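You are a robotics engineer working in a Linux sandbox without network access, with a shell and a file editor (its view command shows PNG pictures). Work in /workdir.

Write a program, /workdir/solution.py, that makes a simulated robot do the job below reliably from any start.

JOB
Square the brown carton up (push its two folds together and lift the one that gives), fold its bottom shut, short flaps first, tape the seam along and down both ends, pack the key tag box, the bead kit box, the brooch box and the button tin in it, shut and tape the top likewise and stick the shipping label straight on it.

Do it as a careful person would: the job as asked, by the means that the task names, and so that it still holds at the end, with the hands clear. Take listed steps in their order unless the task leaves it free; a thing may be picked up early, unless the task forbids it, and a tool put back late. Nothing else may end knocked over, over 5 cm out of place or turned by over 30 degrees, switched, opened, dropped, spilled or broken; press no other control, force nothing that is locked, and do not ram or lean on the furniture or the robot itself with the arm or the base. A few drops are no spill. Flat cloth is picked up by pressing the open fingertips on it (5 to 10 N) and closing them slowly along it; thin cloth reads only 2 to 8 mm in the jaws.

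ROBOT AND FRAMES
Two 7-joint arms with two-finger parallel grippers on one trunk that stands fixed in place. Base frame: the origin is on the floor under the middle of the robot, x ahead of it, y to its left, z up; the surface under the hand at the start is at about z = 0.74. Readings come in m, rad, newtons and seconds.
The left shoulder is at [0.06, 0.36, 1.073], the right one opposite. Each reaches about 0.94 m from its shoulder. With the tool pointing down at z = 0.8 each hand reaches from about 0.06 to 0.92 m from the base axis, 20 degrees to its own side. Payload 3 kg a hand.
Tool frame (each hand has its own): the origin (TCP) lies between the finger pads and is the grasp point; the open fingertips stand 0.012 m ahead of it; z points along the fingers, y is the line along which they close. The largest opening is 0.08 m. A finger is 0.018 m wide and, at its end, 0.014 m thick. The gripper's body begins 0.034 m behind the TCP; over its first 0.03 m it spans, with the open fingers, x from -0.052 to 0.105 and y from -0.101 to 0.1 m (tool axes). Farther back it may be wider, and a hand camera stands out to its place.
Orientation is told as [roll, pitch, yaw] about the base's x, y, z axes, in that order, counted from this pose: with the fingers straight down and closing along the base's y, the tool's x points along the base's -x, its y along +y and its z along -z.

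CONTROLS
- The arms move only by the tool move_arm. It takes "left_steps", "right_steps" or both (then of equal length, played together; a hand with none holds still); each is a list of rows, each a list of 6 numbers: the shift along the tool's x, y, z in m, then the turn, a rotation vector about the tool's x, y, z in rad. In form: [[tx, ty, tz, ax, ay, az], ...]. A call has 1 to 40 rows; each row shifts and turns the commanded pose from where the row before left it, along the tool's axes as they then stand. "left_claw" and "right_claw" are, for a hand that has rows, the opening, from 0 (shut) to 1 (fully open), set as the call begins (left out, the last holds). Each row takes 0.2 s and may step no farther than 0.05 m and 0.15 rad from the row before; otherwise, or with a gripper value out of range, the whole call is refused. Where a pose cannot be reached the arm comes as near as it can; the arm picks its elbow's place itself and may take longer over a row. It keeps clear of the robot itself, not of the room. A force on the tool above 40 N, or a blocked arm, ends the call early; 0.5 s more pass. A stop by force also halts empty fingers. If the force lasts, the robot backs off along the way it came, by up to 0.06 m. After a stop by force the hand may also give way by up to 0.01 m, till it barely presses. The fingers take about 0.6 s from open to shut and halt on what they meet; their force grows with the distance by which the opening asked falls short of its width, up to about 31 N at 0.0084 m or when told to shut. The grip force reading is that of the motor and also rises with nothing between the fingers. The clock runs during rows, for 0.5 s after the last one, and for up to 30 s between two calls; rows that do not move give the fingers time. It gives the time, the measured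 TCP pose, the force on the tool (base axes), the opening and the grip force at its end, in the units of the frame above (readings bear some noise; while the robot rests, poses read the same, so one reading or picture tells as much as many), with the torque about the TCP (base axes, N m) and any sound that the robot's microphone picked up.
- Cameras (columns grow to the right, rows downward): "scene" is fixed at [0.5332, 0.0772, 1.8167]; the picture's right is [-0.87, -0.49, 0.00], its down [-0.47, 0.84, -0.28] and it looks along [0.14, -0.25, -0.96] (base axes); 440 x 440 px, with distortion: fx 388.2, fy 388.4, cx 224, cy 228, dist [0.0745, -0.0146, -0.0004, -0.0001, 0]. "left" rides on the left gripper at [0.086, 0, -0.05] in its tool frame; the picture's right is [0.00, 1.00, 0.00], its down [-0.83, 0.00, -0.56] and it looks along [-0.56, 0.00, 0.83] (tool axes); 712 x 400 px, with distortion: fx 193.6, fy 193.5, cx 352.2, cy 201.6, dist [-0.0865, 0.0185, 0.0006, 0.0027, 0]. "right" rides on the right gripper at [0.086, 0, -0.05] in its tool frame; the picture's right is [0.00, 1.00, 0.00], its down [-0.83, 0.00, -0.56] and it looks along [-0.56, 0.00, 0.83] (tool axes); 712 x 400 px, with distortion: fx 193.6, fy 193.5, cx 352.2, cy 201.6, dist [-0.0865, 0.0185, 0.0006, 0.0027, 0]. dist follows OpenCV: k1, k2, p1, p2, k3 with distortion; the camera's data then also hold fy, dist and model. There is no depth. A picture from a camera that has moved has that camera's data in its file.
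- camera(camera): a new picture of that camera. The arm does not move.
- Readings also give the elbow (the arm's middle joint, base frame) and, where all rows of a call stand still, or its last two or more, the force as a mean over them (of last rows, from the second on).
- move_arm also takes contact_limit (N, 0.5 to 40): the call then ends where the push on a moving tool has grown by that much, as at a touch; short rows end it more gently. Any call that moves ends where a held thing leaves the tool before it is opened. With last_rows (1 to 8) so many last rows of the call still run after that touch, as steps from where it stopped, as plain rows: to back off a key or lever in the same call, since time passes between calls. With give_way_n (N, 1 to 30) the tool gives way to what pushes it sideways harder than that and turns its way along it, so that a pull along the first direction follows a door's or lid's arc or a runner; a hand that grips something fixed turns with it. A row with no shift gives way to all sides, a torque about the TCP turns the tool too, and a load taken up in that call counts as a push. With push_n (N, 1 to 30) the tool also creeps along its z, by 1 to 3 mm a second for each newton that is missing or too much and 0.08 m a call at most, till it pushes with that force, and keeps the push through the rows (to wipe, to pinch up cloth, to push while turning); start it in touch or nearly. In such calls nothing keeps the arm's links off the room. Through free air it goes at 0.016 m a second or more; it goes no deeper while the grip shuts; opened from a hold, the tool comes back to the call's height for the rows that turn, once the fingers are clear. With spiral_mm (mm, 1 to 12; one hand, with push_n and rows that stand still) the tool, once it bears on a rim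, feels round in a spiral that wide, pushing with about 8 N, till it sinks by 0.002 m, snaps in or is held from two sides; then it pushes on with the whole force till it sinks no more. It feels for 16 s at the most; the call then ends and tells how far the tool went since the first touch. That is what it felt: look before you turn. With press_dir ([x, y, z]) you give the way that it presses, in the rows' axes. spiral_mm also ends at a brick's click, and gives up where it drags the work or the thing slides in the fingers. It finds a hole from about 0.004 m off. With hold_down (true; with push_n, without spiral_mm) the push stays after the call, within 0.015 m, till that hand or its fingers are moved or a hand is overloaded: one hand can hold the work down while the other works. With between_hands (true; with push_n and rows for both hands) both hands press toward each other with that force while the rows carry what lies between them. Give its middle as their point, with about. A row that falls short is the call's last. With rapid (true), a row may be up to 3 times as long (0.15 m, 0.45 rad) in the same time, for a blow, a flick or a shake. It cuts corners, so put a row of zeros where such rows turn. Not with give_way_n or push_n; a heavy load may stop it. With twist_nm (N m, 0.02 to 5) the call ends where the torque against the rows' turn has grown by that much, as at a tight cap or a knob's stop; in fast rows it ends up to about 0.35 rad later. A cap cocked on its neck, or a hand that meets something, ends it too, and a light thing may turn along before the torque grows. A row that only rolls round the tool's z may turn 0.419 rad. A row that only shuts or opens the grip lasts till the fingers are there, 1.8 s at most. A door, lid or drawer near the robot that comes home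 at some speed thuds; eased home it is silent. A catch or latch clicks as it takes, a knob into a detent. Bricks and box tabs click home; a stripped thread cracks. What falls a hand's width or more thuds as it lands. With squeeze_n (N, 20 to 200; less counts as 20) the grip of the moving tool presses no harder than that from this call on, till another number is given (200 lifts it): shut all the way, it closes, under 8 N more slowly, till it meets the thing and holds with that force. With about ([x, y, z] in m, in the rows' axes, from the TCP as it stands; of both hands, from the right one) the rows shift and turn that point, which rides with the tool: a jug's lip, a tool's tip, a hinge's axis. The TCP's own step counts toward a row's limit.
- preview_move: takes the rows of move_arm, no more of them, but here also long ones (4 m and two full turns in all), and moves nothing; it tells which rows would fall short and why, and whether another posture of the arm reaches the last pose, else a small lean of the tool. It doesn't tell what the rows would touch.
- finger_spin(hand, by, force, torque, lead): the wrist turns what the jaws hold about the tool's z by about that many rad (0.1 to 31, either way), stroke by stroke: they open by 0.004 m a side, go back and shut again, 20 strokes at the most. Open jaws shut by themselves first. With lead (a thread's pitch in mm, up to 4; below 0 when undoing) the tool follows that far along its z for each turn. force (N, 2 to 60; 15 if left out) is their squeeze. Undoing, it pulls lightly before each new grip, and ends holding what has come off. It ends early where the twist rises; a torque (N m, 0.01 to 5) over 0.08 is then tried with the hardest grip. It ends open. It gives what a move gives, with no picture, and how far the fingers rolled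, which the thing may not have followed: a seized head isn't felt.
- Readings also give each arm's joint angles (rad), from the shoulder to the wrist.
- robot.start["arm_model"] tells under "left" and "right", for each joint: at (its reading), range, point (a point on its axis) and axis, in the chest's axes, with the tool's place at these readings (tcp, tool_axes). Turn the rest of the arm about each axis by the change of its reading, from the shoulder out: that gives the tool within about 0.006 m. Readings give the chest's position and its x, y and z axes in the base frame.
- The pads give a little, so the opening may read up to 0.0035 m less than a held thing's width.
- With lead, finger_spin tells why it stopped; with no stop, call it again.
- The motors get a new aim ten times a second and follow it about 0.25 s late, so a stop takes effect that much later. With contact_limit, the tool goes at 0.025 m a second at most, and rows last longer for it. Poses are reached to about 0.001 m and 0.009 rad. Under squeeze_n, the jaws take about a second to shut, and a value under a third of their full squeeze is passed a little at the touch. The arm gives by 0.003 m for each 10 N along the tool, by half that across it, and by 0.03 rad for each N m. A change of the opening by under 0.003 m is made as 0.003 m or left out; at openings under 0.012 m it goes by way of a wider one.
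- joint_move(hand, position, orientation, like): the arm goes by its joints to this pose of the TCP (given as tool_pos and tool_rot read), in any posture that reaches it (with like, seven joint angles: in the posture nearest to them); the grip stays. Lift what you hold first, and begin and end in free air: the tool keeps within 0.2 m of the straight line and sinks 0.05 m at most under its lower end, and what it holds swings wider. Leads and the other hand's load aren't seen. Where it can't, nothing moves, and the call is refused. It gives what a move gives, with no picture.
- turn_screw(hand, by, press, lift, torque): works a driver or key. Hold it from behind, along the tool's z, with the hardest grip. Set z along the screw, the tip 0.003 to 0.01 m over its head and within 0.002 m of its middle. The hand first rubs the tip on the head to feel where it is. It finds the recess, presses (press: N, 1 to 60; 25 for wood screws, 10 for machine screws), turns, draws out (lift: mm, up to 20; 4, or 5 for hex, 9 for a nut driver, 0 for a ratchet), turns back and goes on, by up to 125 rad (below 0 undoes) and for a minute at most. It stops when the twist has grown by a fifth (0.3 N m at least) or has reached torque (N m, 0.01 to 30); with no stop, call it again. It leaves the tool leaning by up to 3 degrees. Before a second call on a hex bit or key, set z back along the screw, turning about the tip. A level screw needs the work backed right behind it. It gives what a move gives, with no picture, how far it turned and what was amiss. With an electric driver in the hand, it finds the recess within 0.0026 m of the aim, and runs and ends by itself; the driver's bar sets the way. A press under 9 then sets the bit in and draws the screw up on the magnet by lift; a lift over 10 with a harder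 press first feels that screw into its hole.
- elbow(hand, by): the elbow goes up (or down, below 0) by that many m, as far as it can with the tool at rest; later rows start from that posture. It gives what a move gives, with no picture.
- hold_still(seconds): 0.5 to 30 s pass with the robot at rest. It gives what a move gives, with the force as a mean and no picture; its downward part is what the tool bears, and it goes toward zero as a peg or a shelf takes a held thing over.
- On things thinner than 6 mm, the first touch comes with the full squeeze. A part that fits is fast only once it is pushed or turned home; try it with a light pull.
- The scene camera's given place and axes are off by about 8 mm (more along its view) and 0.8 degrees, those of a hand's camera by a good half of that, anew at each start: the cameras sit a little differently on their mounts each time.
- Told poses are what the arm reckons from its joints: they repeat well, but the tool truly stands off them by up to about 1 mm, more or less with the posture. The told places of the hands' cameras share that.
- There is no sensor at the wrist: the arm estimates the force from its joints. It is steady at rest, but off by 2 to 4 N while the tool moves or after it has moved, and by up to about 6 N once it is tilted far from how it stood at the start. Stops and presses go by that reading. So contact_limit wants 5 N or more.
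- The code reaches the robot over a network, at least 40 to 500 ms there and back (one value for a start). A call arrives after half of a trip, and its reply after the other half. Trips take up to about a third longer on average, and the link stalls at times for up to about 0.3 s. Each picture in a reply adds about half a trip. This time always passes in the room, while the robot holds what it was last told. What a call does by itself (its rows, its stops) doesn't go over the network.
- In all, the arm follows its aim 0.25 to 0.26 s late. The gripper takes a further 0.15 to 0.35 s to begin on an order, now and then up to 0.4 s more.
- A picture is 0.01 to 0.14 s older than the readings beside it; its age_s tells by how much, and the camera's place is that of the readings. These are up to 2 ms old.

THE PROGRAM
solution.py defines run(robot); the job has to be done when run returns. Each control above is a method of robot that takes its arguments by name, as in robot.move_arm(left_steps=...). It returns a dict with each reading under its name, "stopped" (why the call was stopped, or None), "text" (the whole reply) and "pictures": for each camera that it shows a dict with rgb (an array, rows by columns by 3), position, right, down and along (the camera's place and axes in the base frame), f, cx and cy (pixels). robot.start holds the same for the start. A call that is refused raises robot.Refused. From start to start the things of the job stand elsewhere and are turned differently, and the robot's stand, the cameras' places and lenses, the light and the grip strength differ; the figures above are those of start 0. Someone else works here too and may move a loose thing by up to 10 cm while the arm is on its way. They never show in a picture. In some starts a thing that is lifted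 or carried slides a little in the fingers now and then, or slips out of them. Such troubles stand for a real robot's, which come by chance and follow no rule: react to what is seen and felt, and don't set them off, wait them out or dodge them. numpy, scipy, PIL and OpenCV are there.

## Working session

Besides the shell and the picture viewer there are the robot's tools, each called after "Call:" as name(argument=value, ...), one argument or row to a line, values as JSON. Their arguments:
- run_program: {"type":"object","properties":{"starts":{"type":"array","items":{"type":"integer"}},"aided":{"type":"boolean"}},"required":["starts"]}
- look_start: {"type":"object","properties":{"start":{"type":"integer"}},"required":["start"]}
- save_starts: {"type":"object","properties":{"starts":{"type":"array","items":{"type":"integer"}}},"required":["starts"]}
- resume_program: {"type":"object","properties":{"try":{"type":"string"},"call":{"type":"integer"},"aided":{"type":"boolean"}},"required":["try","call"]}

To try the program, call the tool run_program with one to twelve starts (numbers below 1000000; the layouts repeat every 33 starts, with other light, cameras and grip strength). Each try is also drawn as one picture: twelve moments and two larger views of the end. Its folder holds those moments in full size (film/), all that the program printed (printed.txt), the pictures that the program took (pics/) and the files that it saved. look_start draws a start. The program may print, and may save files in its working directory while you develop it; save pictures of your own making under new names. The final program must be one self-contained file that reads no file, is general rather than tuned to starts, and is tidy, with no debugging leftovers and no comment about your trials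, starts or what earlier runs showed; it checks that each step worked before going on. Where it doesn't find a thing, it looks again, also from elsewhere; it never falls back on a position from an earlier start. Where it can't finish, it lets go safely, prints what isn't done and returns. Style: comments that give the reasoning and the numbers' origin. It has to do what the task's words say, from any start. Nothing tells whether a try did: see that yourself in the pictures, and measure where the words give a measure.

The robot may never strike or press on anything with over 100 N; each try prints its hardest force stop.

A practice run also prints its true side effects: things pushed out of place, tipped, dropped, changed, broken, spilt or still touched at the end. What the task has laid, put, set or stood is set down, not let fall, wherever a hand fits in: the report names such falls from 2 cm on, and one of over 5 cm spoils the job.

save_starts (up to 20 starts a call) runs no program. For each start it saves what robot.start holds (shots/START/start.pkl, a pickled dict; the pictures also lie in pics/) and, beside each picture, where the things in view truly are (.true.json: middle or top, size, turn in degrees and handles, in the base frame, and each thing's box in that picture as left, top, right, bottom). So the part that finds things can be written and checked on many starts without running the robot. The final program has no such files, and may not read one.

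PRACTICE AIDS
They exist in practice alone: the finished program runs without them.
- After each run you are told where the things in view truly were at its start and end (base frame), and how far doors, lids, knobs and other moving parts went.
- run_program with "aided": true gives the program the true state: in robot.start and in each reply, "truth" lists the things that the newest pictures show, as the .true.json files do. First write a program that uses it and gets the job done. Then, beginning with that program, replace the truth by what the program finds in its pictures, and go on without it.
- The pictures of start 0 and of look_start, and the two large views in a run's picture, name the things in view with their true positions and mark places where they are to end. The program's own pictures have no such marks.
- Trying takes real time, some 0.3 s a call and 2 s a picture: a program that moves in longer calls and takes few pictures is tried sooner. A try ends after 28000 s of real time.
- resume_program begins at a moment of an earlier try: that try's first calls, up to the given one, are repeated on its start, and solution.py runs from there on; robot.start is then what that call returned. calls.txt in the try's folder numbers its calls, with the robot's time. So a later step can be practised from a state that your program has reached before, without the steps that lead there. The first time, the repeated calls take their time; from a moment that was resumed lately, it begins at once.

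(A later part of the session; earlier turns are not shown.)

```bash
cd /workdir; sed -n 480,960p src/e_job.py
```

```text
        def plan(flat):
            stages = [fold_poses(flat, angle, 0.003) for angle in range(0, 136, 5)]
            return {hand: [raised(fold_poses(flat, 0, -0.012)[hand], 0.1)] + together(stages)[hand][:number]
                    for hand, number in (('left', 22), ('right', 28))}
        flat = self.approach('flat carton', self.see_flat, self.flat, plan)
        move, across = self.arms.move, flat[:3, 0]

        def lifted(press):
            poses = fold_poses(flat, 0, press)
            return {**poses, 'left': shifted(poses['left'], UP * 0.04 + across * 0.002)}

        def opened(angle, rise=0.):
            return fold_poses(flat, angle, np.interp(angle, (14, 35), (0.009, 0.004)), rise)

        def right_alone(angles, press, down):
            return {'right': [fold_poses(flat, angle, press, down=down)['right'] for angle in angles]}

        beside = fold_poses(flat, 0, -0.012)
        move({hand: [raised(T, 0.03), raised(T, 0.004)] for hand, T in beside.items()},
             opening={hand: 0.04 for hand in HANDS}, step=0.012, dwell=1)
        move(beside, step=0.001)        # the fingertips come down to the table itself
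        move(fold_poses(flat, 0, 0.007), step=0.002)
        # Lifting the left fold by 0.04 m while the folds are pushed together makes the tube spring open.
        move(lifted(0.007), step=0.006)
        # It takes up to 25 N and a moment. The arms give way, so 0.016 m on each side are about 31 N.
        move(lifted(0.016), step=0.001, dwell=8)
        move(together([opened(14, 10), opened(18, 5), opened(22)]), step=0.004)
        move(together([opened(angle) for angle in range(25, 71, 5)]), step=0.01, spin=3)
        move(together([fold_poses(flat, angle, 0.006, down=0.003) for angle in range(75, 106, 5)]), step=0.006)
        # The creases spring back, so the right hand goes on alone to 137 degrees; then the tube rests square.
        move(right_alone([105], 0.006, 0.005), step=0.003)
        left = self.arms.aim['left']
        move({'left': [shifted(left, 0.02 * (UP - across)), shifted(left, 0.15 * UP - 0.13 * across)]}, step=0.02)
        move(right_alone(range(110, 131, 5), 0.002, 0.005), step=0.008)
        move(right_alone((135, 137), 0.002, 0.004), step=0.004)
        move(right_alone(range(130, 79, -5), 0, 0.003), step=0.012)
        self.flat, self.box = None, rolled(raised(flat, SIDE), 90)
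        move({'right': shifted(self.arms.aim['right'], 0.03 * across + 0.06 * UP)}, step=0.01)
        self.measure_box()

    def roll(self, box, goal, along):
        """Clamps the box by its ends, gives it a quarter turn in the air and sets it down at `goal`."""
        paths = {}
        for hand in HANDS:
            choices = roll_paths(hand, box, goal, along)
            paths[hand] = choices[self.arms.easiest(hand, choices)]
        self.arms.prepare_all(paths, self.site)

        def go(part, **options):
            self.arms.move({hand: path[part] for hand, path in paths.items()}, **options)
        go(0, opening={hand: 0.035 for hand in HANDS})
        go(1, step=0.006)
        go(slice(2, -2), step=0.02, spin=5)
        go(slice(-2, None), step=0.008)
        self.arms.move({hand: shifted(path[-1], 0.15 * UP + 0.02 * OUTWARD[hand] * goal[:3, 0])
                        for hand, path in paths.items()})

    def stand_up(self):
        if self.box[2, 2] < 0.5:
            goal = level(*self.site, ON_FLAPS, WORK_YAW)
            self.roll(self.box, goal, 0.02)
            self.box = goal
            self.measure_box()

    def turn_over(self):
        if not self.bottom:
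            self.spin(WORK_YAW - heading(self.box[:3, 0]))
            goal = rolled(level(*self.site, TABLE + SIDE, WORK_YAW), 90)
            self.roll(rolled(self.box, 180), raised(goal, 0.002), -0.02)
            self.box, self.bottom, self.flaps = goal, 90, np.zeros(4)
            self.measure_box()
        if self.box[2, 2] < 0.5:
            goal = level(*self.site, ON_BOTTOM, WORK_YAW)
            self.roll(self.box, raised(goal, 0.003), 0.035)
            self.box = goal
            self.measure_box()

    def fold(self):
        self.retire('left')
        for number, flap in enumerate(FLAPS):
            # The short flaps must lie under the long ones, and those must be alike, or pressing them shifts the box.
            short = FLAPS[flap][0]
            for tries in count():
                if self.flaps[number] >= (72 if short else 36):
                    break
                if tries == 4:
                    raise Trouble('the %s flap does not stay down' % flap)
                self.arms.prepare('right', [flap_pose(self.box, flap, angle) for angle in (0, 45, 90, 0)])
                if short and self.flaps[number] > 30:
                    self.crease(flap)
                else:
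                    self.stroke(flap, self.flaps[number])
                self.measure_box(['right'])

    def stroke(self, flap, seen):
        """Presses on a flap's edge and takes it round till it lies level. It springs half of the way back."""
        arms = self.arms
        self.expect([flap], 45)     # that also holds if its edge isn't felt: then it is likely to be folded already
        for first in (seen, seen - 14, seen + 14):      # the fingertips are as wide as 14 degrees of the edge's way
            path = [flap_pose(self.box, flap, angle) for angle in sweep(first, 90, 6)]
            arms.move({'right': raised(path[0], 0.02)}, opening={'right': 0 if FLAPS[flap][0] else 0.05})
            free = arms.force('right')[2]
            arms.move({'right': path[0]}, step=0.005)
            # An upright flap answers with 5 N or more; one that leans in gives way, but can't be missed.
            if seen > 25 or arms.force('right')[2] > free + 3:
                break
            arms.move({'right': raised(path[0], 0.02)})
        else:
            raise Trouble('the edge of the %s flap is not felt' % flap)
        # A flap that has been bent the other way needs time to take the new bend.
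        if arms.move({'right': path[1:]}, step=0.012, dwell=20 * bool(first), contact_limit=25):
            if flap == 'far':       # a short flap is in its way; inside the box's outline that doesn't show
                self.expect(['right', 'left'], 45)
            raise Trouble('the %s flap is blocked' % flap)
        back = [flap_pose(self.box, flap, angle) for angle in (78, 66, 54, 42, 30)]
        arms.move({'right': back + [raised(back[-1], 0.025)]}, step=0.02)

    def crease(self, flap):
        """Bends a short flap far into the box and pinches its crease, so that it stays down under the long ones."""
        def on_face(angles):
            # The inner finger presses, with its outer edge and then with its inner one; the other passes the wall.
            return [flap_pose(self.box, flap, angle, *((0.042, 0.036) if angle <= 90 else (0.028, 0.022)))
                    for angle in angles]
        move, first = self.arms.move, on_face([30])[0]
        move({'right': [raised(first, 0.05), first]}, opening={'right': 0.044}, step=0.02)
        move({'right': on_face([*sweep(36, 90, 9), 100, 110, 120])}, step=0.012)
        if self.arms.force('right')[2] > 20:
            raise Trouble('a finger has come down on the rim')
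        self.flaps[list(FLAPS).index(flap)] = 88
        with suppress(Slipped):     # the flap passes between the fingers, which feels like a thing that is lost
            move({'right': raised(flap_pose(self.box, flap, 90, 0.0033), -0.0165)}, opening={'right': 0.012})
        self.robot.hold_still(seconds=5)
        move({'right': on_face([120])}, opening={'right': 0.044}, dwell=1)
        move({'right': on_face([100, 80, 60])}, step=0.02)

    def spin(self, by):
        """Slides the box round between both hands. They take it by its ends or its sides, as their range allows."""
        for _ in range(6):
            if abs(by) < 4:
                return
            yaw = heading(self.box[:3, 0])
            first = wrap(yaw - np.mean(SPIN_RANGE) + 5 * np.sign(by), 90) + np.mean(SPIN_RANGE) - 5 * np.sign(by)
            reach = SIDE if round((first - yaw) / 90) % 2 else END
            part = np.clip(first + by, *SPIN_RANGE) - first
            way = [level(*(self.box[:2, 3] + share * (self.site - self.box[:2, 3])), self.box[2, 3],
                         first + share * part)
                   for share in sweep(0, 1, 6 / abs(part))]

            def both(frames, beyond, height=0.):
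                return {hand: [raised(spin_pose(hand, frame, reach + beyond), height) for frame in frames]
                        for hand in HANDS}
            self.arms.prepare_all({hand: both(way[:1], 0.04, 0.1)[hand] + both(way, 0)[hand] for hand in HANDS},
                                  self.site)
            self.arms.move(both(way[:1], 0.01, 0.07), opening={hand: 0.06 for hand in HANDS})
            self.arms.move(both(way[:1], 0.01), step=0.012)
            self.arms.move(both(way[:1], -0.005), step=0.005)
            self.arms.move(both(way, -0.005), step=0.02, spin=6)
            self.arms.move(both(way[-1:], 0.01), step=0.01)
            self.arms.move(both(way[-1:], 0.015, 0.07), step=0.015)
            # The box's x stays toward the right hand, so a half turn swaps the flaps' names.
            self.box = level(*way[-1][:3, 3], wrap(yaw + part + 90, 180) - 90)
            if abs(wrap(yaw + part + 90)) > 90:
                self.flaps = self.flaps[[1, 0, 3, 2]]
            by -= part + wrap(heading(self.measure_box()[:3, 0]) - yaw - part, 180)
        raise Trouble('the carton does not turn')

    # ------------------------------------------------------------ tape

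    def tape(self):
        """The wrist can't take the gun round both corners, so each half is taped from its own end, overlapping."""
        if self.gun_state != 'at home':
            self.fetch_gun()
            self.measure_box()
        self.spin(TAPE_YAW - heading(self.box[:3, 0]))
        for tries in count():
            # Seen at a flat angle, tape mirrors the table and hardly shows, so each hand faces its end.
            self.look({hand: view_pose(at(self.box, (OUTWARD[hand] * END, 0, TOP)), azimuth, lean=30)
                       for hand, azimuth in zip(HANDS, (-55, 90))})
            bare = [hand for hand in HANDS if not taped(self.views, hand, self.box)]
            if not bare:
                return
            if tries == 4:
                raise Trouble('the tape does not hold')
            self.spin(TAPE_YAW - heading(self.box[:3, 0]) - 180 * ('right' not in bare))
            self.arms.prepare('right', [raised(self.gun, 0.17) @ GUN_GRIP, self.gun @ GUN_GRIP])
            self.arms.prepare('left', [hold_pose(self.box, 0.08), hold_pose(self.box, 0)])
            self.arms.move({'left': hold_pose(self.box, 0.07)}, opening={'left': 0.08})
            self.arms.move({'left': hold_pose(self.box, 0.004)}, step=0.008)
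            # It is held down with twice the roller's push; the flaps' spring already makes up part of that.
            self.feel('left', -UP, 18 - self.arms.force('left')[2], 0.0004, 0.02)
            self.take_gun()
            self.run_tape()
            self.put_gun()
            self.arms.move({'left': hold_pose(self.box, 0.07)}, step=0.015)
            self.retire('left')
            self.measure_box(['right'])

    def ways_to_tape(self, gun):
        """The gun is lifted, swung round over free table and tipped on its edge on the way to the box."""
        work = tape_way(self.box)
        ways = [[raised(gun, 0.27), level(0.7, -0.45, 1.08, heading(gun[:3, 0]) + by),
                 raised(work[0], max(0, 1.05 - (work[0] @ GUN_GRIP)[2, 3]))] for by in (-70, -35, 0, 30, 60)]
        return [[T @ GUN_GRIP for T in way + work + way[::-1]] for way in ways]

    def take_gun(self):
        """Takes the gun up and brings it over the box's end, by the easiest of the ways."""
        chosen = []

        def plan(gun):
            tool = gun @ GUN_GRIP
            paths = [[raised(tool, 0.17), tool] + way + [tool] for way in self.ways_to_tape(gun)]
            chosen[:] = paths[self.arms.easiest('right', paths)]
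            return {'right': chosen}
        gun = self.approach('tape gun', lambda views: find_gun(views, self.table), self.gun, plan)
        if distance(gun, self.gun) > 0.025:
            self.gun = gun      # someone has given it another place
        self.grip_gun(gun @ GUN_GRIP, 'in use')
        self.arms.move({'right': chosen[2:5]}, step=0.03, spin=6)
        self.arms.swivel('right', chosen[5:-3])

    def grip_gun(self, tool, state):
        self.arms.move({'right': backed(tool, 0.06)}, opening={'right': 0.08})
        self.arms.move({'right': tool}, step=0.012)
        self.gun_state = state
        self.arms.grip({'right': 0}, squeeze_n=200)
        if not self.arms.holds('right'):
            raise Trouble('the tape gun is not in the hand')
        self.arms.move({'right': raised(tool, 0.03)}, step=0.01)

    def run_tape(self):
        way, along, arms = [gun @ GUN_GRIP for gun in tape_way(self.box)], self.box[:3, 0], self.arms
        # The tape's end holds from about 6 N on, and then the tape is heard coming off the roll on the way up.
        for force in (9, 11, 14):
            arms.move({'right': way[:2]}, step=0.02)
            self.feel('right', -along, force, 0.0007, 0.03)
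            arms.sounds = ''
            arms.move({'right': raised(arms.aim['right'], 0.047)}, step=0.005)
            if 'rip' in arms.sounds:
                break
            arms.move({'right': shifted(arms.aim['right'], 0.03 * along)}, step=0.01)
        else:
            raise Trouble('the tape does not take')
        arms.move({'right': way[2:5]}, step=0.012, spin=5)
        self.feel('right', -UP, 8, 0.0004, 0.02)
        self.expect(FLAPS, 90)
        arms.move({'right': shifted(arms.aim['right'], -along * (END + 0.003))}, step=0.008)
        arms.move({'right': [raised(arms.aim['right'], 0.02), way[-1]]}, step=0.015)

    def put_gun(self):
        """Goes back by a way that the arm can follow from its present posture, or else changes that."""
        arms, tool = self.arms, self.gun @ GUN_GRIP
        ways = [way[-3:] for way in self.ways_to_tape(self.gun)]
        if distance(arms.aim['right'], tool) < 0.3:
            ways = [[raised(tool, max(0.1, arms.aim['right'][2, 3] - tool[2, 3]))]]
        with suppress(Hindered):
            arms.move({'right': max(ways, key=lambda way: arms.ease_now('right', way + [tool]))}, step=0.03, spin=6)
            arms.swivel('right', [tool])
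        if angle_between(arms.aim['right'], tool) > 1 or arms.ease_now('right', [tool]) < 0:
            arms.prepare('right', [raised(tool, 0.17), tool])
        arms.move({'right': [raised(tool, 0.1), raised(tool, 0.015)]}, step=0.02)
        self.set_down([raised(tool, -0.002)], 'right')
        self.gun_state = 'at home'
        arms.move({'right': raised(tool, 0.15)}, opening={'right': 0.05}, step=0.02)

    def fetch_gun(self):
        """Brings the gun back from wherever and however it has fallen, till it is seen lying in its place."""
        arms, near = self.arms, at(self.box, (0.3, 0, 0))[:2]
        # Here it swings round clear of everything, and about this heading the arm can tip it up on its edge.
        spare = level(self.front + 0.2, -0.48, TABLE + GUN_MIDDLE, -90)
        self.retire('left')
        for _ in range(8):
            gun = self.locate('tape gun', find_fallen_gun, 'right', [near, self.gun[:2, 3], self.site], 0.46)
            if distance(gun, self.gun) < 0.015 and angle_between(gun, self.gun) < 10:
                self.gun_state = 'at home'
                return
            path = self.way_home(gun, spare)
            if path is None:
                top = vec(*at(gun, ROLL)[:2], gun_shape(gun)[1][:, 2].max())
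                way = (spare - gun)[:3, 3] * (1, 1, 0) - (0.06, 0, 0)       # there the arm reaches every side of it
                way *= min(1, 0.1 / np.linalg.norm(way))
                self.rake('right', raking_path(top, 40, unit((top - SHOULDER['right'])[:2]), way), [self.bulk()])
                near = self.arms.aim['right'][:2, 3]
                continue
            self.missed.append(inv(gun) @ path[1])
            arms.prepare('right', path, [self.bulk()])
            arms.move({'right': path[0]})
            self.grip_gun(path[1], 'astray')
            self.missed = []
            arms.move({'right': path[2:-2] + [raised(path[-2], 0.02)]}, step=0.025, spin=6)
            self.set_down([raised(path[-2], -0.015)], 'right')
            near = (path[-2] @ inv(path[1]) @ gun)[:2, 3]
            arms.move({'right': path[-1]}, opening={'right': 0.08}, step=0.01)
        raise Trouble('the tape gun does not come back to its place')

    def way_home(self, gun, spare):
        """The hand's path with the fallen gun, if there is one. It is carried low unless something is in the way."""
        things = self.leaflet + [(raised(self.box, -FLAP), (END, SIDE, TOP + FLAP)), (pose(), (2, 2, TABLE))]

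        def room(tools):
            return clearance(np.vstack([at(T, hand_points(0.08)) for T in tools]), things)

        def drawback(choice):
            # Best are a flat laying down, a grip near the roll's middle and an upright hand.
            grip, laid = choice
            return (laid[2, 3] - 0.1 * laid[2, 2] + 0.3 * np.linalg.norm(grip[:3, 3] - ROLL) + 0.03 * (gun @ grip)[2, 2]
                    + sum(np.allclose(grip, missed) for missed in self.missed))

        def descent(grip):
            return hand_boxes(densify([Arms.overhead('right', backed(gun @ grip, 0.08)), backed(gun @ grip, 0.08)]))
        grips = [grip for grip in gun_grips() if clearance(gun_points(gun), descent(grip)) > 0]
        choices = [(grip, laid) for grip, laid in product(grips, laying_poses(self.gun, spare))
                   if room([backed(T @ grip, back) for T in (gun, laid) for back in (0, 0.06)]) > 0.003]
        for grip, laid in sorted(choices, key=drawback):
            for height in (max(gun[2, 3], laid[2, 3]) + 0.04, 1.02):
                way = [pose((*place[:2, 3], height), T[:3, :3])
                       for place, T in ((gun, gun), (spare, gun), (spare, laid), (laid, laid))]
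                path = [backed(gun @ grip, 0.08)] + [T @ grip for T in [gun, *way, laid]] + [backed(laid @ grip, 0.06)]
                free = min(room(densify(path[2:-2])),
                           clearance(np.vstack([gun_points(T) for T in densify(way)]), things))
                if free > -0.005 and self.arms.ease('right', path, [self.bulk()]) > 0.1:
                    return path
        return None

    # ------------------------------------------------------------ packing

    def bend_near_flap(self, there, back, opening):
        """The left hand takes the near flap along one path and lets it go along the other, while the right
        hand holds the box by pressing on the right flap's edge."""
        move, brace = self.arms.move, [brace_pose(self.box, height) for height in (0.03, 0.004)]
        self.retire('left')
        self.arms.prepare('right', brace, hand_boxes([Arms.overhead('left', there[0])] + there[::4] + back[::4]))
        move({'right': brace}, opening={'right': 0.07}, step=0.02)
        self.feel('right', -UP, 20, 0.0004, 0.022)
        self.arms.prepare('left', there + back)
        move({'left': there[0]}, opening={'left': opening}, step=0.03)
        move({'left': there[1:]}, step=0.007, dwell=25)
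        move({'left': back}, step=0.015)
        self.retire('left')
        move({'right': brace_pose(self.box, 0.04)}, step=0.015)
        self.measure_box()

    def pack(self):
        if self.goods and self.flaps[3] > -55:
            # Bent to 125 degrees outward, the near flap rests about 70 degrees open.
            out = [opening_pose(self.box, angle) for angle in sweep(self.flaps[3], -125, 7)]
            back = [opening_pose(self.box, angle) for angle in sweep(-125, -75, 7)]
            self.expect(['near'], -72)
            self.bend_near_flap([raised(out[0], 0.025)] + out, back + [raised(back[-1], 0.05)], 0.04)
            if self.flaps[3] > -55:
                raise Trouble('the near flap does not stay open')
        if self.goods:
            self.look_into_box()
            self.settle()
        for name, *how in PACKING:
            if name in self.goods:
                self.put_in(name, *how)
                self.look_into_box()
                if name in self.goods:
                    raise Trouble('the %s is not in the box' % name)
        if self.flaps[3] < -35:
            ways = [raising_paths(self.box, self.flaps[3], yaw) for yaw in (-40, -50, -30)]
            self.expect(['near'], -17)
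            self.bend_near_flap(*ways[self.arms.easiest('left', [up + back for up, back in ways], enough=0.15)], 0)
            if self.flaps[3] < -35:
                raise Trouble('the near flap does not stay up')

    def look_into_box(self):
        """Strikes off the next of the goods if its colour has come into the box. Each shows 600 square mm or more."""
        self.retire('right')
        views = self.look({'left': view_pose(self.box[:3, 3], -55, 0.3, 0)}) + [self.picture('right')]
        if self.see_box(views) is None:
            raise Trouble('the carton is not in its place')
        name, before = next(iter(self.goods)), self.inside
        self.inside = {name: in_box(views[0], self.box, name) for name in self.goods}
        if before and self.inside[name] > before[name] + 250:
            del self.goods[name]

    def put_in(self, name, offset, lean, y, beneath, gap):
        height = gap + self.half[name][2] + (2 * self.half[beneath][2] if beneath else 0)

        def way_in(grasp):
            # It rises over the flaps, and toward the robot where the hand would have to stretch. It goes down
            # 0.015 m short of the far wall, whose flap stands upright, and on till it touches.
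            short, tool = min(y, 0.012), self.goods[name] @ grasp
            places = [packing_pose(self.box, *place) for place in
                      ((short, 0.24), (short, height + 0.004), (y, height), (y, 0.016))]
            spins = [level(0, 0, 0, spin) @ grasp for spin in range(0, 360, 30 if name == 'button tin' else 180)]
            return [shifted(tool, (-0.05 * (tool[0, 3] > 0.7), 0, 0.22))] + [
                min((place @ spin for spin in spins), key=lambda T: T[:3, 0] @ self.box[:3, 1]) for place in places]
        choices, move = [(offset, 0.012, lean, 0)], self.arms.move
        if self.best_grasp(name, choices, way_in)[0] < 0:
            self.put_aside(name)
        risen, over, *way = way_in(self.pick(name, choices, way_in))
        move({'left': [risen, over]}, step=0.03)
        while True:
            try:
                move({'left': raised(way[0], 0.03)}, step=0.015)
                self.set_down(way)
                break
            except Slipped:     # it has fallen straight down, and is taken up from there to be laid in its place
                move({'left': raised(way[0], 0.03)}, opening={'left': 0.08}, step=0.015, dwell=2)
                move({'left': raised(way[0], -0.012)}, step=0.0025, contact_limit=6)
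                self.take_hold(name)
        free = raised(self.arms.aim['left'], 0.015)
        move({'left': [free, raised(way[0], free[2, 3] - way[0][2, 3]), raised(over, -0.04)]}, step=0.015)

    # ------------------------------------------------------------ the label

    def clear_feeder(self):
        """Turns the box for the label, and slides it out of the way of the hand that takes that off the feeder."""
        needed = np.vstack([at(T, hand_points(0.05)) for slant in SLANTS for T in peel_path(self.label, slant)[:5]])

        def drawback(site):
            box = level(*site, ON_BOTTOM, LABEL_YAW)
            moved = np.vstack([block(T, 0, (END, SIDE, TOP)) for T in densify([self.box, box])]
                              + [at(spin_pose(hand, box, END + 0.01), hand_points(0.06)) for hand in HANDS])
            lack = (self.front + 0.095 - site[0], 0.015 - clearance(needed, [(box, (END, SIDE, TOP))]),
                    0.012 - clearance(moved, self.fixtures()))
            return 10 * np.maximum(lack, 0).sum() + np.linalg.norm(site - (0.59, -0.15))
        self.site = min((vec(x, y) for x in sweep(0.5, 0.66, 0.02) for y in sweep(-0.28, 0.06, 0.02)), key=drawback)
        self.spin(LABEL_YAW - heading(self.box[:3, 0]))

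    def stick_label(self):
        if self.label is not None:
            self.clear_feeder()
            self.lay_label()
        self.retire('left')
        self.measure_box(['right'])
        goal = self.box @ LABEL_GOAL
        label = find_stuck_label(list(self.views.values()), goal)
        self.retire('right')
        if label is None or distance(label, goal) > 0.02 or angle_between(label, goal) > 6:
            raise Trouble('the label does not lie straight on the box')

    def lay_label(self):
        goal, avoid, chosen = self.box @ LABEL_GOAL, [(self.box, (END, SIDE, TOP))], []

        def plan(label):
            paths = [peel_path(label, slant) + lay_path(goal, slant) for slant in SLANTS]
            best = self.arms.easiest('left', paths, avoid, enough=0.3)
            chosen.append(SLANTS[best])
            return {'left': paths[best]}
        self.retire('right')
        self.label = self.approach('label', lambda views: find_label(views, self.table), self.label, plan, avoid)
        move, peel, lay = self.arms.move, peel_path(self.label, chosen[-1]), lay_path(goal, chosen[-1])
        move({'left': peel[:2]}, opening={'left': 0.05}, step=0.02)
        move({'left': peel[2:5]}, step=0.006)
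        with suppress(Trouble):     # the jolt of the fingers' meeting may count as a blow
            self.arms.grip({'left': 0}, squeeze_n=200)
        move({'left': peel[5:]}, opening={'left': 0}, step=0.006)
        if on_feeder(self.picture('left'), self.label):
            raise Trouble('the label has stayed on the feeder')
        self.label = None
        move({'left': lay[:2]}, step=0.02)
        move({'left': lay[2:-2]}, step=0.005)
        # The right hand holds the label down while the left one draws its fingers off, and then presses it all on.
        self.arms.prepare('right', [rub_pose(goal, 0.16, 0.06), rub_pose(goal, 0.04, 0)], hand_boxes(lay[-3:]))
        move({'right': rub_pose(goal, 0.16, 0.06)}, opening={'right': 0.04})
        move({'right': [rub_pose(goal, 0.04, 0.03), rub_pose(goal, 0.04, 0.005)]}, step=0.012)
        height = 0.005 - self.feel('right', -UP, 7, 0.0004, 0.02)
        self.arms.grip({'left': 0.012})
        move({'left': lay[-2]}, step=0.004)
        move({'left': lay[-1]}, step=0.015)
        self.retire('left')
        presses = [rub_pose(goal, x, z) for x in sweep(0.02, -0.048, 0.018) for z in (0.012, height, height, 0.012)]
        move({'right': [rub_pose(goal, 0.04, 0.012)] + presses}, step=0.006)


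def run(robot):
    job = Job(robot)
    steps = job.steps()
    for number, (name, step) in enumerate(steps):
        if not job.attempt(name, step):
            print('Not done: %s.' % ', '.join(name for name, _ in steps[number:]))
            return
    print('The carton is packed, taped and labelled.')
```

```bash
cd /workdir; cat src/a_geom.py src/b_arm.py
```

```text
"""Squares up a flat carton, folds and tapes its bottom, packs the four goods, folds and tapes its top and labels it.

The things are found by fitting their shapes to the pictures of the hands' cameras. Every path is rehearsed on a
model of the arm, and every step is checked by sight or feel; one that has failed is tried again from what is seen.
"""
from contextlib import suppress
from functools import partial
from itertools import count, product

import cv2
import numpy as np
from scipy import ndimage
from scipy.spatial.transform import Rotation

# ---------------------------------------------------------------- geometry
# Poses are 4 x 4 matrices, lengths are in metres and angles in degrees unless said otherwise.

UP = np.array([0., 0., 1.])
TABLE = 0.74


class Trouble(Exception):
    """A step did not work and cannot be made good."""


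class Slipped(Trouble):
    """What a hand held has left it, or was not there to be taken."""


class Hindered(Trouble):
    """A hand has stopped short of its aim without touching anything, as it does before the other arm."""


def vec(*values):
    return np.array(values, float)


def unit(v):
    return np.asarray(v, float) / np.linalg.norm(v)


def sind(angle):
    return np.sin(np.radians(angle))


def cosd(angle):
    return np.cos(np.radians(angle))


def heading(v):
    return np.degrees(np.arctan2(v[1], v[0]))


def wrap(angle, period=360):
    return (angle + period / 2) % period - period / 2


def turn(axis, angle):
    return Rotation.from_rotvec(unit(axis) * np.radians(angle)).as_matrix()


def pose(place=(0, 0, 0), rotation=np.eye(3)):
    T = np.eye(4)
    T[:3, :3], T[:3, 3] = rotation, place
    return T


def level(x, y, z, yaw):
    return pose((x, y, z), turn(UP, yaw))


def inv(T):
    return pose(-T[:3, :3].T @ T[:3, 3], T[:3, :3].T)


def at(T, points):
    return np.asarray(points, float) @ T[:3, :3].T + T[:3, 3]


def shifted(T, offset):
    return pose(T[:3, 3] + offset, T[:3, :3])


def raised(T, height):
    return shifted(T, UP * height)


def backed(T, distance):
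    """The tool pose T drawn back along its fingers."""
    return T @ pose((0, 0, -distance))


def axes(z, x):
    """The rotation with that z axis whose x axis lies as near to x as it can."""
    z = unit(z)
    x = unit(np.asarray(x, float) - np.dot(x, z) * z)
    return np.column_stack([x, np.cross(z, x), z])


def placed(point, rotation, local):
    """The pose with that rotation which brings its own point `local` to `point`."""
    return pose(np.asarray(point, float) - rotation @ np.asarray(local, float), rotation)


def about(point, axis, angle):
    return placed(point, turn(axis, angle), point)


def angle_between(A, B):
    return np.degrees(np.arccos(np.clip((np.trace(A[:3, :3].T @ B[:3, :3]) - 1) / 2, -1, 1)))


def distance(A, B):
    return np.linalg.norm(A[:3, 3] - B[:3, 3])


def blend(A, B, share):
    spin = Rotation.from_matrix(A[:3, :3].T @ B[:3, :3]).as_rotvec()
    return pose(A[:3, 3] + share * (B[:3, 3] - A[:3, 3]),
                A[:3, :3] @ Rotation.from_rotvec(spin * share).as_matrix())


def pieces(A, B, step, spin):
    return max(1, int(np.ceil(max(distance(A, B) / step, angle_between(A, B) / spin) - 1e-3)))


def densify(path, step=0.02, spin=4):
    dense = [path[0]]
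    for A, B in zip(path, path[1:]):
        n = pieces(A, B, step, spin)
        dense += [blend(A, B, (i + 1) / n) for i in range(n)]
    return dense


def sweep(first, last, step):
    """Values from first to last, both included, no farther apart than step."""
    return np.linspace(first, last, max(1, int(np.ceil(abs(last - first) / step - 1e-6))) + 1)


# ---------------------------------------------------------------- the arms
# The rows of move_arm are followed by the least joint motion, so where the joints end up depends on
# the posture that a path is begun in. Paths are therefore rehearsed on this model of the arm (link
# lengths and ranges as in robot.start["arm_model"], the ranges less 0.035 rad that the arm keeps off).

HANDS = ('left', 'right')
DOWN = np.diag([-1., 1., -1.])          # the tool's axes at orientation [0, 0, 0]
JOINT_LOW = vec(-2.862, -1.728, -2.862, 0.105, -2.862, -0.576, -3.648)
JOINT_HIGH = vec(2.862, 1.728, 2.862, 3.037, 2.862, 3.124, 2.077)
SHOULDER = {'left': vec(0.06, 0.36, 1.073), 'right': vec(0.06, -0.36, 1.073)}
MIRROR = {'left': vec(-1, 1, -1, 1, -1, 1, -1), 'right': np.ones(7)}
LINKS = np.array([(0, 0, 0), (0, 0, 0), (0, 0, 0.316), (0.0825, 0, 0), (-0.0825, 0, 0.384), (0, 0, 0),
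                  (-0.088, 0, 0.107)])
FLANGE = 0.1                            # from the last joint to the TCP
SAFE_HEIGHT = 1.1                       # a hand is clear of all that stands on the table from here up


def spins(k, angles):
    """Rotations about the coordinate axis k by an array of angles in rad."""
    i, j = (k + 1) % 3, (k + 2) % 3
    R = np.zeros(np.shape(angles) + (3, 3))
    R[..., k, k] = 1
    R[..., i, i] = R[..., j, j] = np.cos(angles)
    R[..., j, i] = np.sin(angles)
    R[..., i, j] = -np.sin(angles)
    return R


def chain(hand, Q):
    """For postures Q (n x 7): the tool's axes and place, and each joint's place and axis."""
    R, p = np.eye(3)[None], np.tile(SHOULDER[hand], (len(Q), 1))
    places, directions = [], []
    for i in range(7):
        k = 1 if i % 2 else 2
        p = p + R @ LINKS[i]
        R = R @ spins(k, Q[:, i] * MIRROR[hand][i])
        places.append(p)
        directions.append(R[:, :, k] * MIRROR[hand][i])
    return R, p + R[:, :, 2] * FLANGE, np.stack(places, 1), np.stack(directions, 1)


def postures(hand, T, samples=48):
    """Postures that reach T: the last joint is sampled and the other six follow in closed form."""
    q7 = np.tile(np.linspace(JOINT_LOW[6], JOINT_HIGH[6], samples), 2)
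    branch = np.repeat([1., -1.], samples)
    R6 = T[:3, :3] @ spins(2, -q7 * MIRROR[hand][6])
    reach = SHOULDER[hand] - T[:3, 3] + R6 @ (LINKS[6] + UP * FLANGE)
    upper, fore = LINKS[2] + LINKS[3], LINKS[4]
    a, b = np.linalg.norm(upper), np.linalg.norm(fore)
    with np.errstate(invalid='ignore'):
        q4 = (np.pi - np.arccos((a * a + b * b - (reach * reach).sum(1)) / (2 * a * b))
              + np.arctan2(upper[0], upper[2]) + np.arctan2(-fore[0], fore[2]))
        v4 = spins(1, -q4) @ -upper - fore
        v6 = np.einsum('nji,nj->ni', R6, reach)
        q6 = np.arctan2(-v6[:, 0], v6[:, 2]) + branch * np.arccos(v4[:, 2] / np.hypot(v6[:, 0], v6[:, 2]))
    q6 = wrap(q6 - 1.3, 2 * np.pi) + 1.3
    u = np.einsum('nij,nj->ni', spins(1, q6), v6)
    q5 = wrap(np.arctan2(v4[:, 1], v4[:, 0]) - np.arctan2(u[:, 1], u[:, 0]), 2 * np.pi)
    S = R6 @ spins(1, -q6) @ spins(2, -q5) @ spins(1, -q4)
    Q = np.vstack([np.c_[np.arctan2(s * S[:, 1, 2], s * S[:, 0, 2]), s * np.arccos(np.clip(S[:, 2, 2], -1, 1)),
                         np.arctan2(s * S[:, 2, 1], -s * S[:, 2, 0]), q4, q5, q6, q7 * MIRROR[hand][6]]
                   for s in (1, -1)]) * MIRROR[hand]
    return Q[np.isfinite(Q).all(1)]


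def freedom(hand, Q, avoid=()):
    """What is left of each range, in rad, and of the room round elbow and forearm (0.2 m count as 1 rad): the
    room to the trunk, to the table and to the boxes in `avoid`, each given by its frame and half sizes."""
    left = np.minimum(Q - JOINT_LOW, JOINT_HIGH - Q)
    left[:, 3] = np.minimum(left[:, 3], Q[:, 3] - 0.6)      # the arm is straight at 0.47 rad
    _, _, places, directions = chain(hand, Q)
    elbow, wrist = places[:, 3], places[:, 4]
    # The forearm is 0.05 m thick round these points; toward the wrist it is cranked to the inner side.
    forearm = np.array([wrist + MIRROR[hand][0] * (aside * directions[:, 5] - back * directions[:, 4])
                        for back, aside in ((0, -0.02), (0, 0.08), (0.1, 0.07), (0.2, 0.04))])
    room = [np.hypot(*elbow[:, :2].T) - 0.2, elbow[:, 2] - 0.88, np.hypot(*wrist[:, :2].T) - 0.25,
            forearm[..., 2].min(0) - TABLE - 0.05]
    room += [np.linalg.norm(np.maximum(np.abs(at(inv(frame), forearm)) - half, 0), axis=2).min(0) - 0.05
             for frame, half in avoid]
    return np.c_[left, 5 * np.transpose(room)]


def follow(hand, Q, path, avoid=()):
    """Yields postures, joint places and freedoms along the path as the arm would go it from each of Q."""
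    Q = np.array(Q, float).reshape(-1, 7)
    for T in densify(path):
        before = Q
        for _ in range(2):
            R, p, places, directions = chain(hand, Q)
            D = T[:3, :3] @ R.transpose(0, 2, 1)
            error = np.c_[T[:3, 3] - p, 0.15 * (D[:, 2, 1] - D[:, 1, 2]), 0.15 * (D[:, 0, 2] - D[:, 2, 0]),
                          0.15 * (D[:, 1, 0] - D[:, 0, 1])]
            J = np.concatenate([np.cross(directions, p[:, None] - places), 0.3 * directions], 2)
            Q = Q + (J @ np.linalg.solve(J.transpose(0, 2, 1) @ J + 2.5e-5 * np.eye(6), error[..., None]))[..., 0]
        # Near a singular posture the joints race or the tool falls behind; both count as lost freedom.
        yield Q, places, np.c_[freedom(hand, Q, avoid), 2 * (0.5 - np.abs(Q - before).max(1)),
                               1 - 250 * np.linalg.norm(error, axis=1)]


def rehearse(hand, Q, path, avoid=()):
    """The least freedom along the path for each starting posture; below 0 the path is not followed."""
    return np.min([free.min(1) for _, _, free in follow(hand, Q, path, avoid)], 0)


def rated_postures(hand, path, avoid=()):
    """The postures that the path can be begun in, and the least freedom that it leaves each of them."""
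    Q = postures(hand, path[0])
    Q = Q[freedom(hand, Q).min(1) > -0.1]
    if not len(Q):
        return Q, np.zeros(0)
    least = rehearse(hand, Q, path, avoid)
    # The arm won't keep to the rehearsal exactly, so the postures nearby must not do much worse.
    return Q, np.minimum(least, np.where(np.abs(Q[:, None] - Q).max(2) < 0.3, least + 0.4, 9).min(1))


class Arms:
    """Moves the hands along paths of absolute poses and keeps the newest readings."""

    def __init__(self, robot):
        self.robot, self.now, self.fixtures, self.sounds = robot, robot.start, [], ''
        self.aim = {hand: self.measured(hand) for hand in HANDS}

    def measured(self, hand):
        tilt = Rotation.from_euler('xyz', self.now[hand + '_tool_rot']).as_matrix()
        return pose(self.now[hand + '_tool_pos'], tilt @ DOWN)

    def force(self, hand):
        return np.array(self.now[hand + '_contact_force'])

    def width(self, hand):
        return self.now[hand + '_width']

    def holds(self, hand):
        return self.now[hand + '_gripper_force'] > 10 and self.width(hand) > 0.015

    def joints(self, hand):
        return np.array(self.now[hand + '_joint angles'])

    def move(self, paths, step=0.04, spin=7, opening=None, dwell=0, **options):
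        """Takes each hand of `paths` through its poses, in step with the other, in rows of at most `step`
        and `spin`. Returns whether a touch that was asked for ended the move."""
        paths = {hand: [path] if isinstance(path, np.ndarray) else path for hand, path in paths.items()}
        dense = {hand: [self.aim[hand]] for hand in paths}
        for goals in zip(*paths.values()):
            n = max(pieces(dense[hand][-1], goal, step, spin) for hand, goal in zip(paths, goals))
            for hand, goal in zip(paths, goals):
                begin = dense[hand][-1]
                dense[hand] += [blend(begin, goal, (i + 1) / n) for i in range(n)]
        dense = {hand: path + [path[-1]] * dwell for hand, path in dense.items()}
        claws = {hand + '_claw': float(np.clip(gap / 0.08, 0, 1)) for hand, gap in (opening or {}).items()}
        for first in range(0, len(next(iter(dense.values()))) - 1, 40):
            part = {hand: path[first:first + 41] for hand, path in dense.items()}
            steps = {hand + '_steps': [self.row(A, B) for A, B in zip(path, path[1:])] for hand, path in part.items()}
            self.now = self.robot.move_arm(**steps, **claws, **options)
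            claws = {}
            if self.arrive({hand: path[-1] for hand, path in part.items()}, 'contact_limit' in options):
                return True
        return False

    def arrive(self, goals, touch=False):
        """Takes note of how a move ended. Gives whether it was by a touch, and raises what else has stopped it."""
        stopped = self.now['stopped']
        # The arm gives 0.3 mm a newton; what lies beyond twice that was not reached.
        short = [hand for hand, T in goals.items() if angle_between(self.measured(hand), T) > 4
                 or distance(self.measured(hand), T) > 0.006 + np.linalg.norm(self.force(hand)) / 1500]
        self.aim.update({hand: self.measured(hand) if short else T for hand, T in goals.items()})
        self.sounds += ''.join(line for line in self.now['text'].splitlines() if line.startswith('heard'))
        if stopped:     # a stop also takes the push off a hand that holds still
            self.aim = {hand: self.measured(hand) for hand in HANDS}
        if stopped and 'left the tool' in stopped:
            raise Slipped('what was held has left the hand')
        if stopped and not touch:
            raise Trouble(stopped)
        if short and not stopped:
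            raise Hindered('the %s hand fell short' % short[0])
        return bool(stopped)

    @staticmethod
    def row(A, B):
        D = inv(A) @ B
        return [float(v) for v in (*D[:3, 3], *Rotation.from_matrix(D[:3, :3]).as_rotvec())]

    def grip(self, opening, **options):
        self.move({hand: self.aim[hand] for hand in opening}, opening=opening, **options)

    def swing(self, hand, T, posture):
        """Goes to T in the given posture, by the joints."""
        orientation = Rotation.from_matrix(T[:3, :3] @ DOWN).as_euler('xyz')
        try:
            self.now = self.robot.joint_move(hand=hand, position=T[:3, 3].tolist(), orientation=orientation.tolist(),
                                             like=posture.tolist())
        except self.robot.Refused:
            raise Hindered('the %s arm finds no way' % hand)
        self.arrive({hand: T})

    @staticmethod
    def overhead(hand, T):
        """The pose from which T is come down on: at a safe height, and no farther out than is easily reached."""
        wrist = at(T, (0, 0, -0.2)) + UP * max(0., SAFE_HEIGHT - T[2, 3])
        out = (wrist - SHOULDER[hand]) * (1, 1, 0)
        excess = max(0., np.linalg.norm(out) - np.sqrt(max(0.68 ** 2 - (wrist[2] - SHOULDER[hand][2]) ** 2, 0.1)))
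        return shifted(T, wrist - at(T, (0, 0, -0.2)) - excess * unit(out))

    def round_trip(self, hand, path):
        return [self.overhead(hand, path[0]), *path, self.overhead(hand, path[-1])]

    def ease(self, hand, path, avoid=()):
        """The freedom that a path leaves the arm at best."""
        return rated_postures(hand, self.round_trip(hand, path), [*self.fixtures, *avoid])[1].max(initial=-9)

    def easiest(self, hand, paths, avoid=(), enough=9):
        """The number of the first path that leaves the arm enough freedom, or of the one that leaves it most."""
        return int(np.argmax([min(self.ease(hand, path, avoid), enough) for path in paths]))

    def ease_now(self, hand, path, avoid=()):
        """The freedom that a path leaves the arm if it is gone from the present posture."""
        return rehearse(hand, self.joints(hand), [self.aim[hand]] + path, [*self.fixtures, *avoid])[0]

    def swivel(self, hand, path):
        """Moves the elbow round, while the hand keeps its place, if that makes a hard path easier."""
        turned = self.joints(hand) + np.outer(sweep(-1, 1, 0.1), np.eye(7)[2])
        *_, (Q, _, _) = follow(hand, turned, [self.aim[hand]] * 6)
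        least = rehearse(hand, Q, [self.aim[hand]] + path, self.fixtures)
        # A smaller change is safer, and so is a posture whose neighbours do well, too.
        merit = np.minimum(ndimage.minimum_filter1d(least, 3), 0.3) - 0.1 * np.abs(Q - self.joints(hand)).max(1)
        if self.ease_now(hand, path) < min(0.1, merit.max() - 0.05):
            with suppress(Hindered):
                self.swing(hand, self.aim[hand], Q[merit.argmax()])

    def rise(self, hand):
        """Takes a hand up out of the work. If a joint comes to its end on the way, a turn of the hand frees it."""
        with suppress(Hindered):
            self.move({hand: self.overhead(hand, self.aim[hand])})
        if self.aim[hand][2, 3] < SAFE_HEIGHT - 0.04:
            goals = [self.overhead(hand, self.aim[hand] @ pose(rotation=turn(axis, angle)))
                     for angle in (-20, 20, -40, 40) for axis in np.eye(3)]
            self.move({hand: max(goals, key=lambda goal: self.ease_now(hand, [goal]))})

    def prepare(self, hand, path, avoid=()):
        """Brings a hand over the beginning of a path, in a posture that can go all of it and leave it again.
        The arm keeps its posture unless another one is clearly better, or unless it gets stuck on the way."""
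        trip = self.round_trip(hand, path)
        direct = self.ease_now(hand, [self.overhead(hand, self.aim[hand])] + trip, avoid)
        best = -9 if direct > 0.45 else self.ease(hand, path, avoid)
        if direct > best - min(0.15, abs(best) / 4):
            with suppress(Hindered):
                self.move({hand: [self.overhead(hand, self.aim[hand]), trip[0]]})
                return
        Q, merits = rated_postures(hand, trip, [*self.fixtures, *avoid])
        if not len(Q):
            raise Hindered('the %s arm does not reach so far' % hand)
        self.rise(hand)
        for _ in range(3):      # the robot may find no way; then a posture that is almost as good has its turn
            posture = Q[merits.argmax()]
            with suppress(Hindered):
                return self.swing(hand, trip[0], posture)
            merits = merits - abs(merits.max()) / 2 * (np.abs(Q - posture).max(1) < 1)
        raise Hindered('the %s arm finds no way' % hand)

    def prepare_all(self, paths, middle, avoid=()):
        """Prepares the hands in turn, first the one nearest to the middle, unless the other arm is in its way."""
        order = sorted(paths, key=lambda hand: np.linalg.norm(self.aim[hand][:2, 3] - middle))
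        try:
            for hand in order:
                self.prepare(hand, paths[hand], avoid)
        except Hindered:
            for hand in order[::-1]:
                self.prepare(hand, paths[hand], avoid)
```

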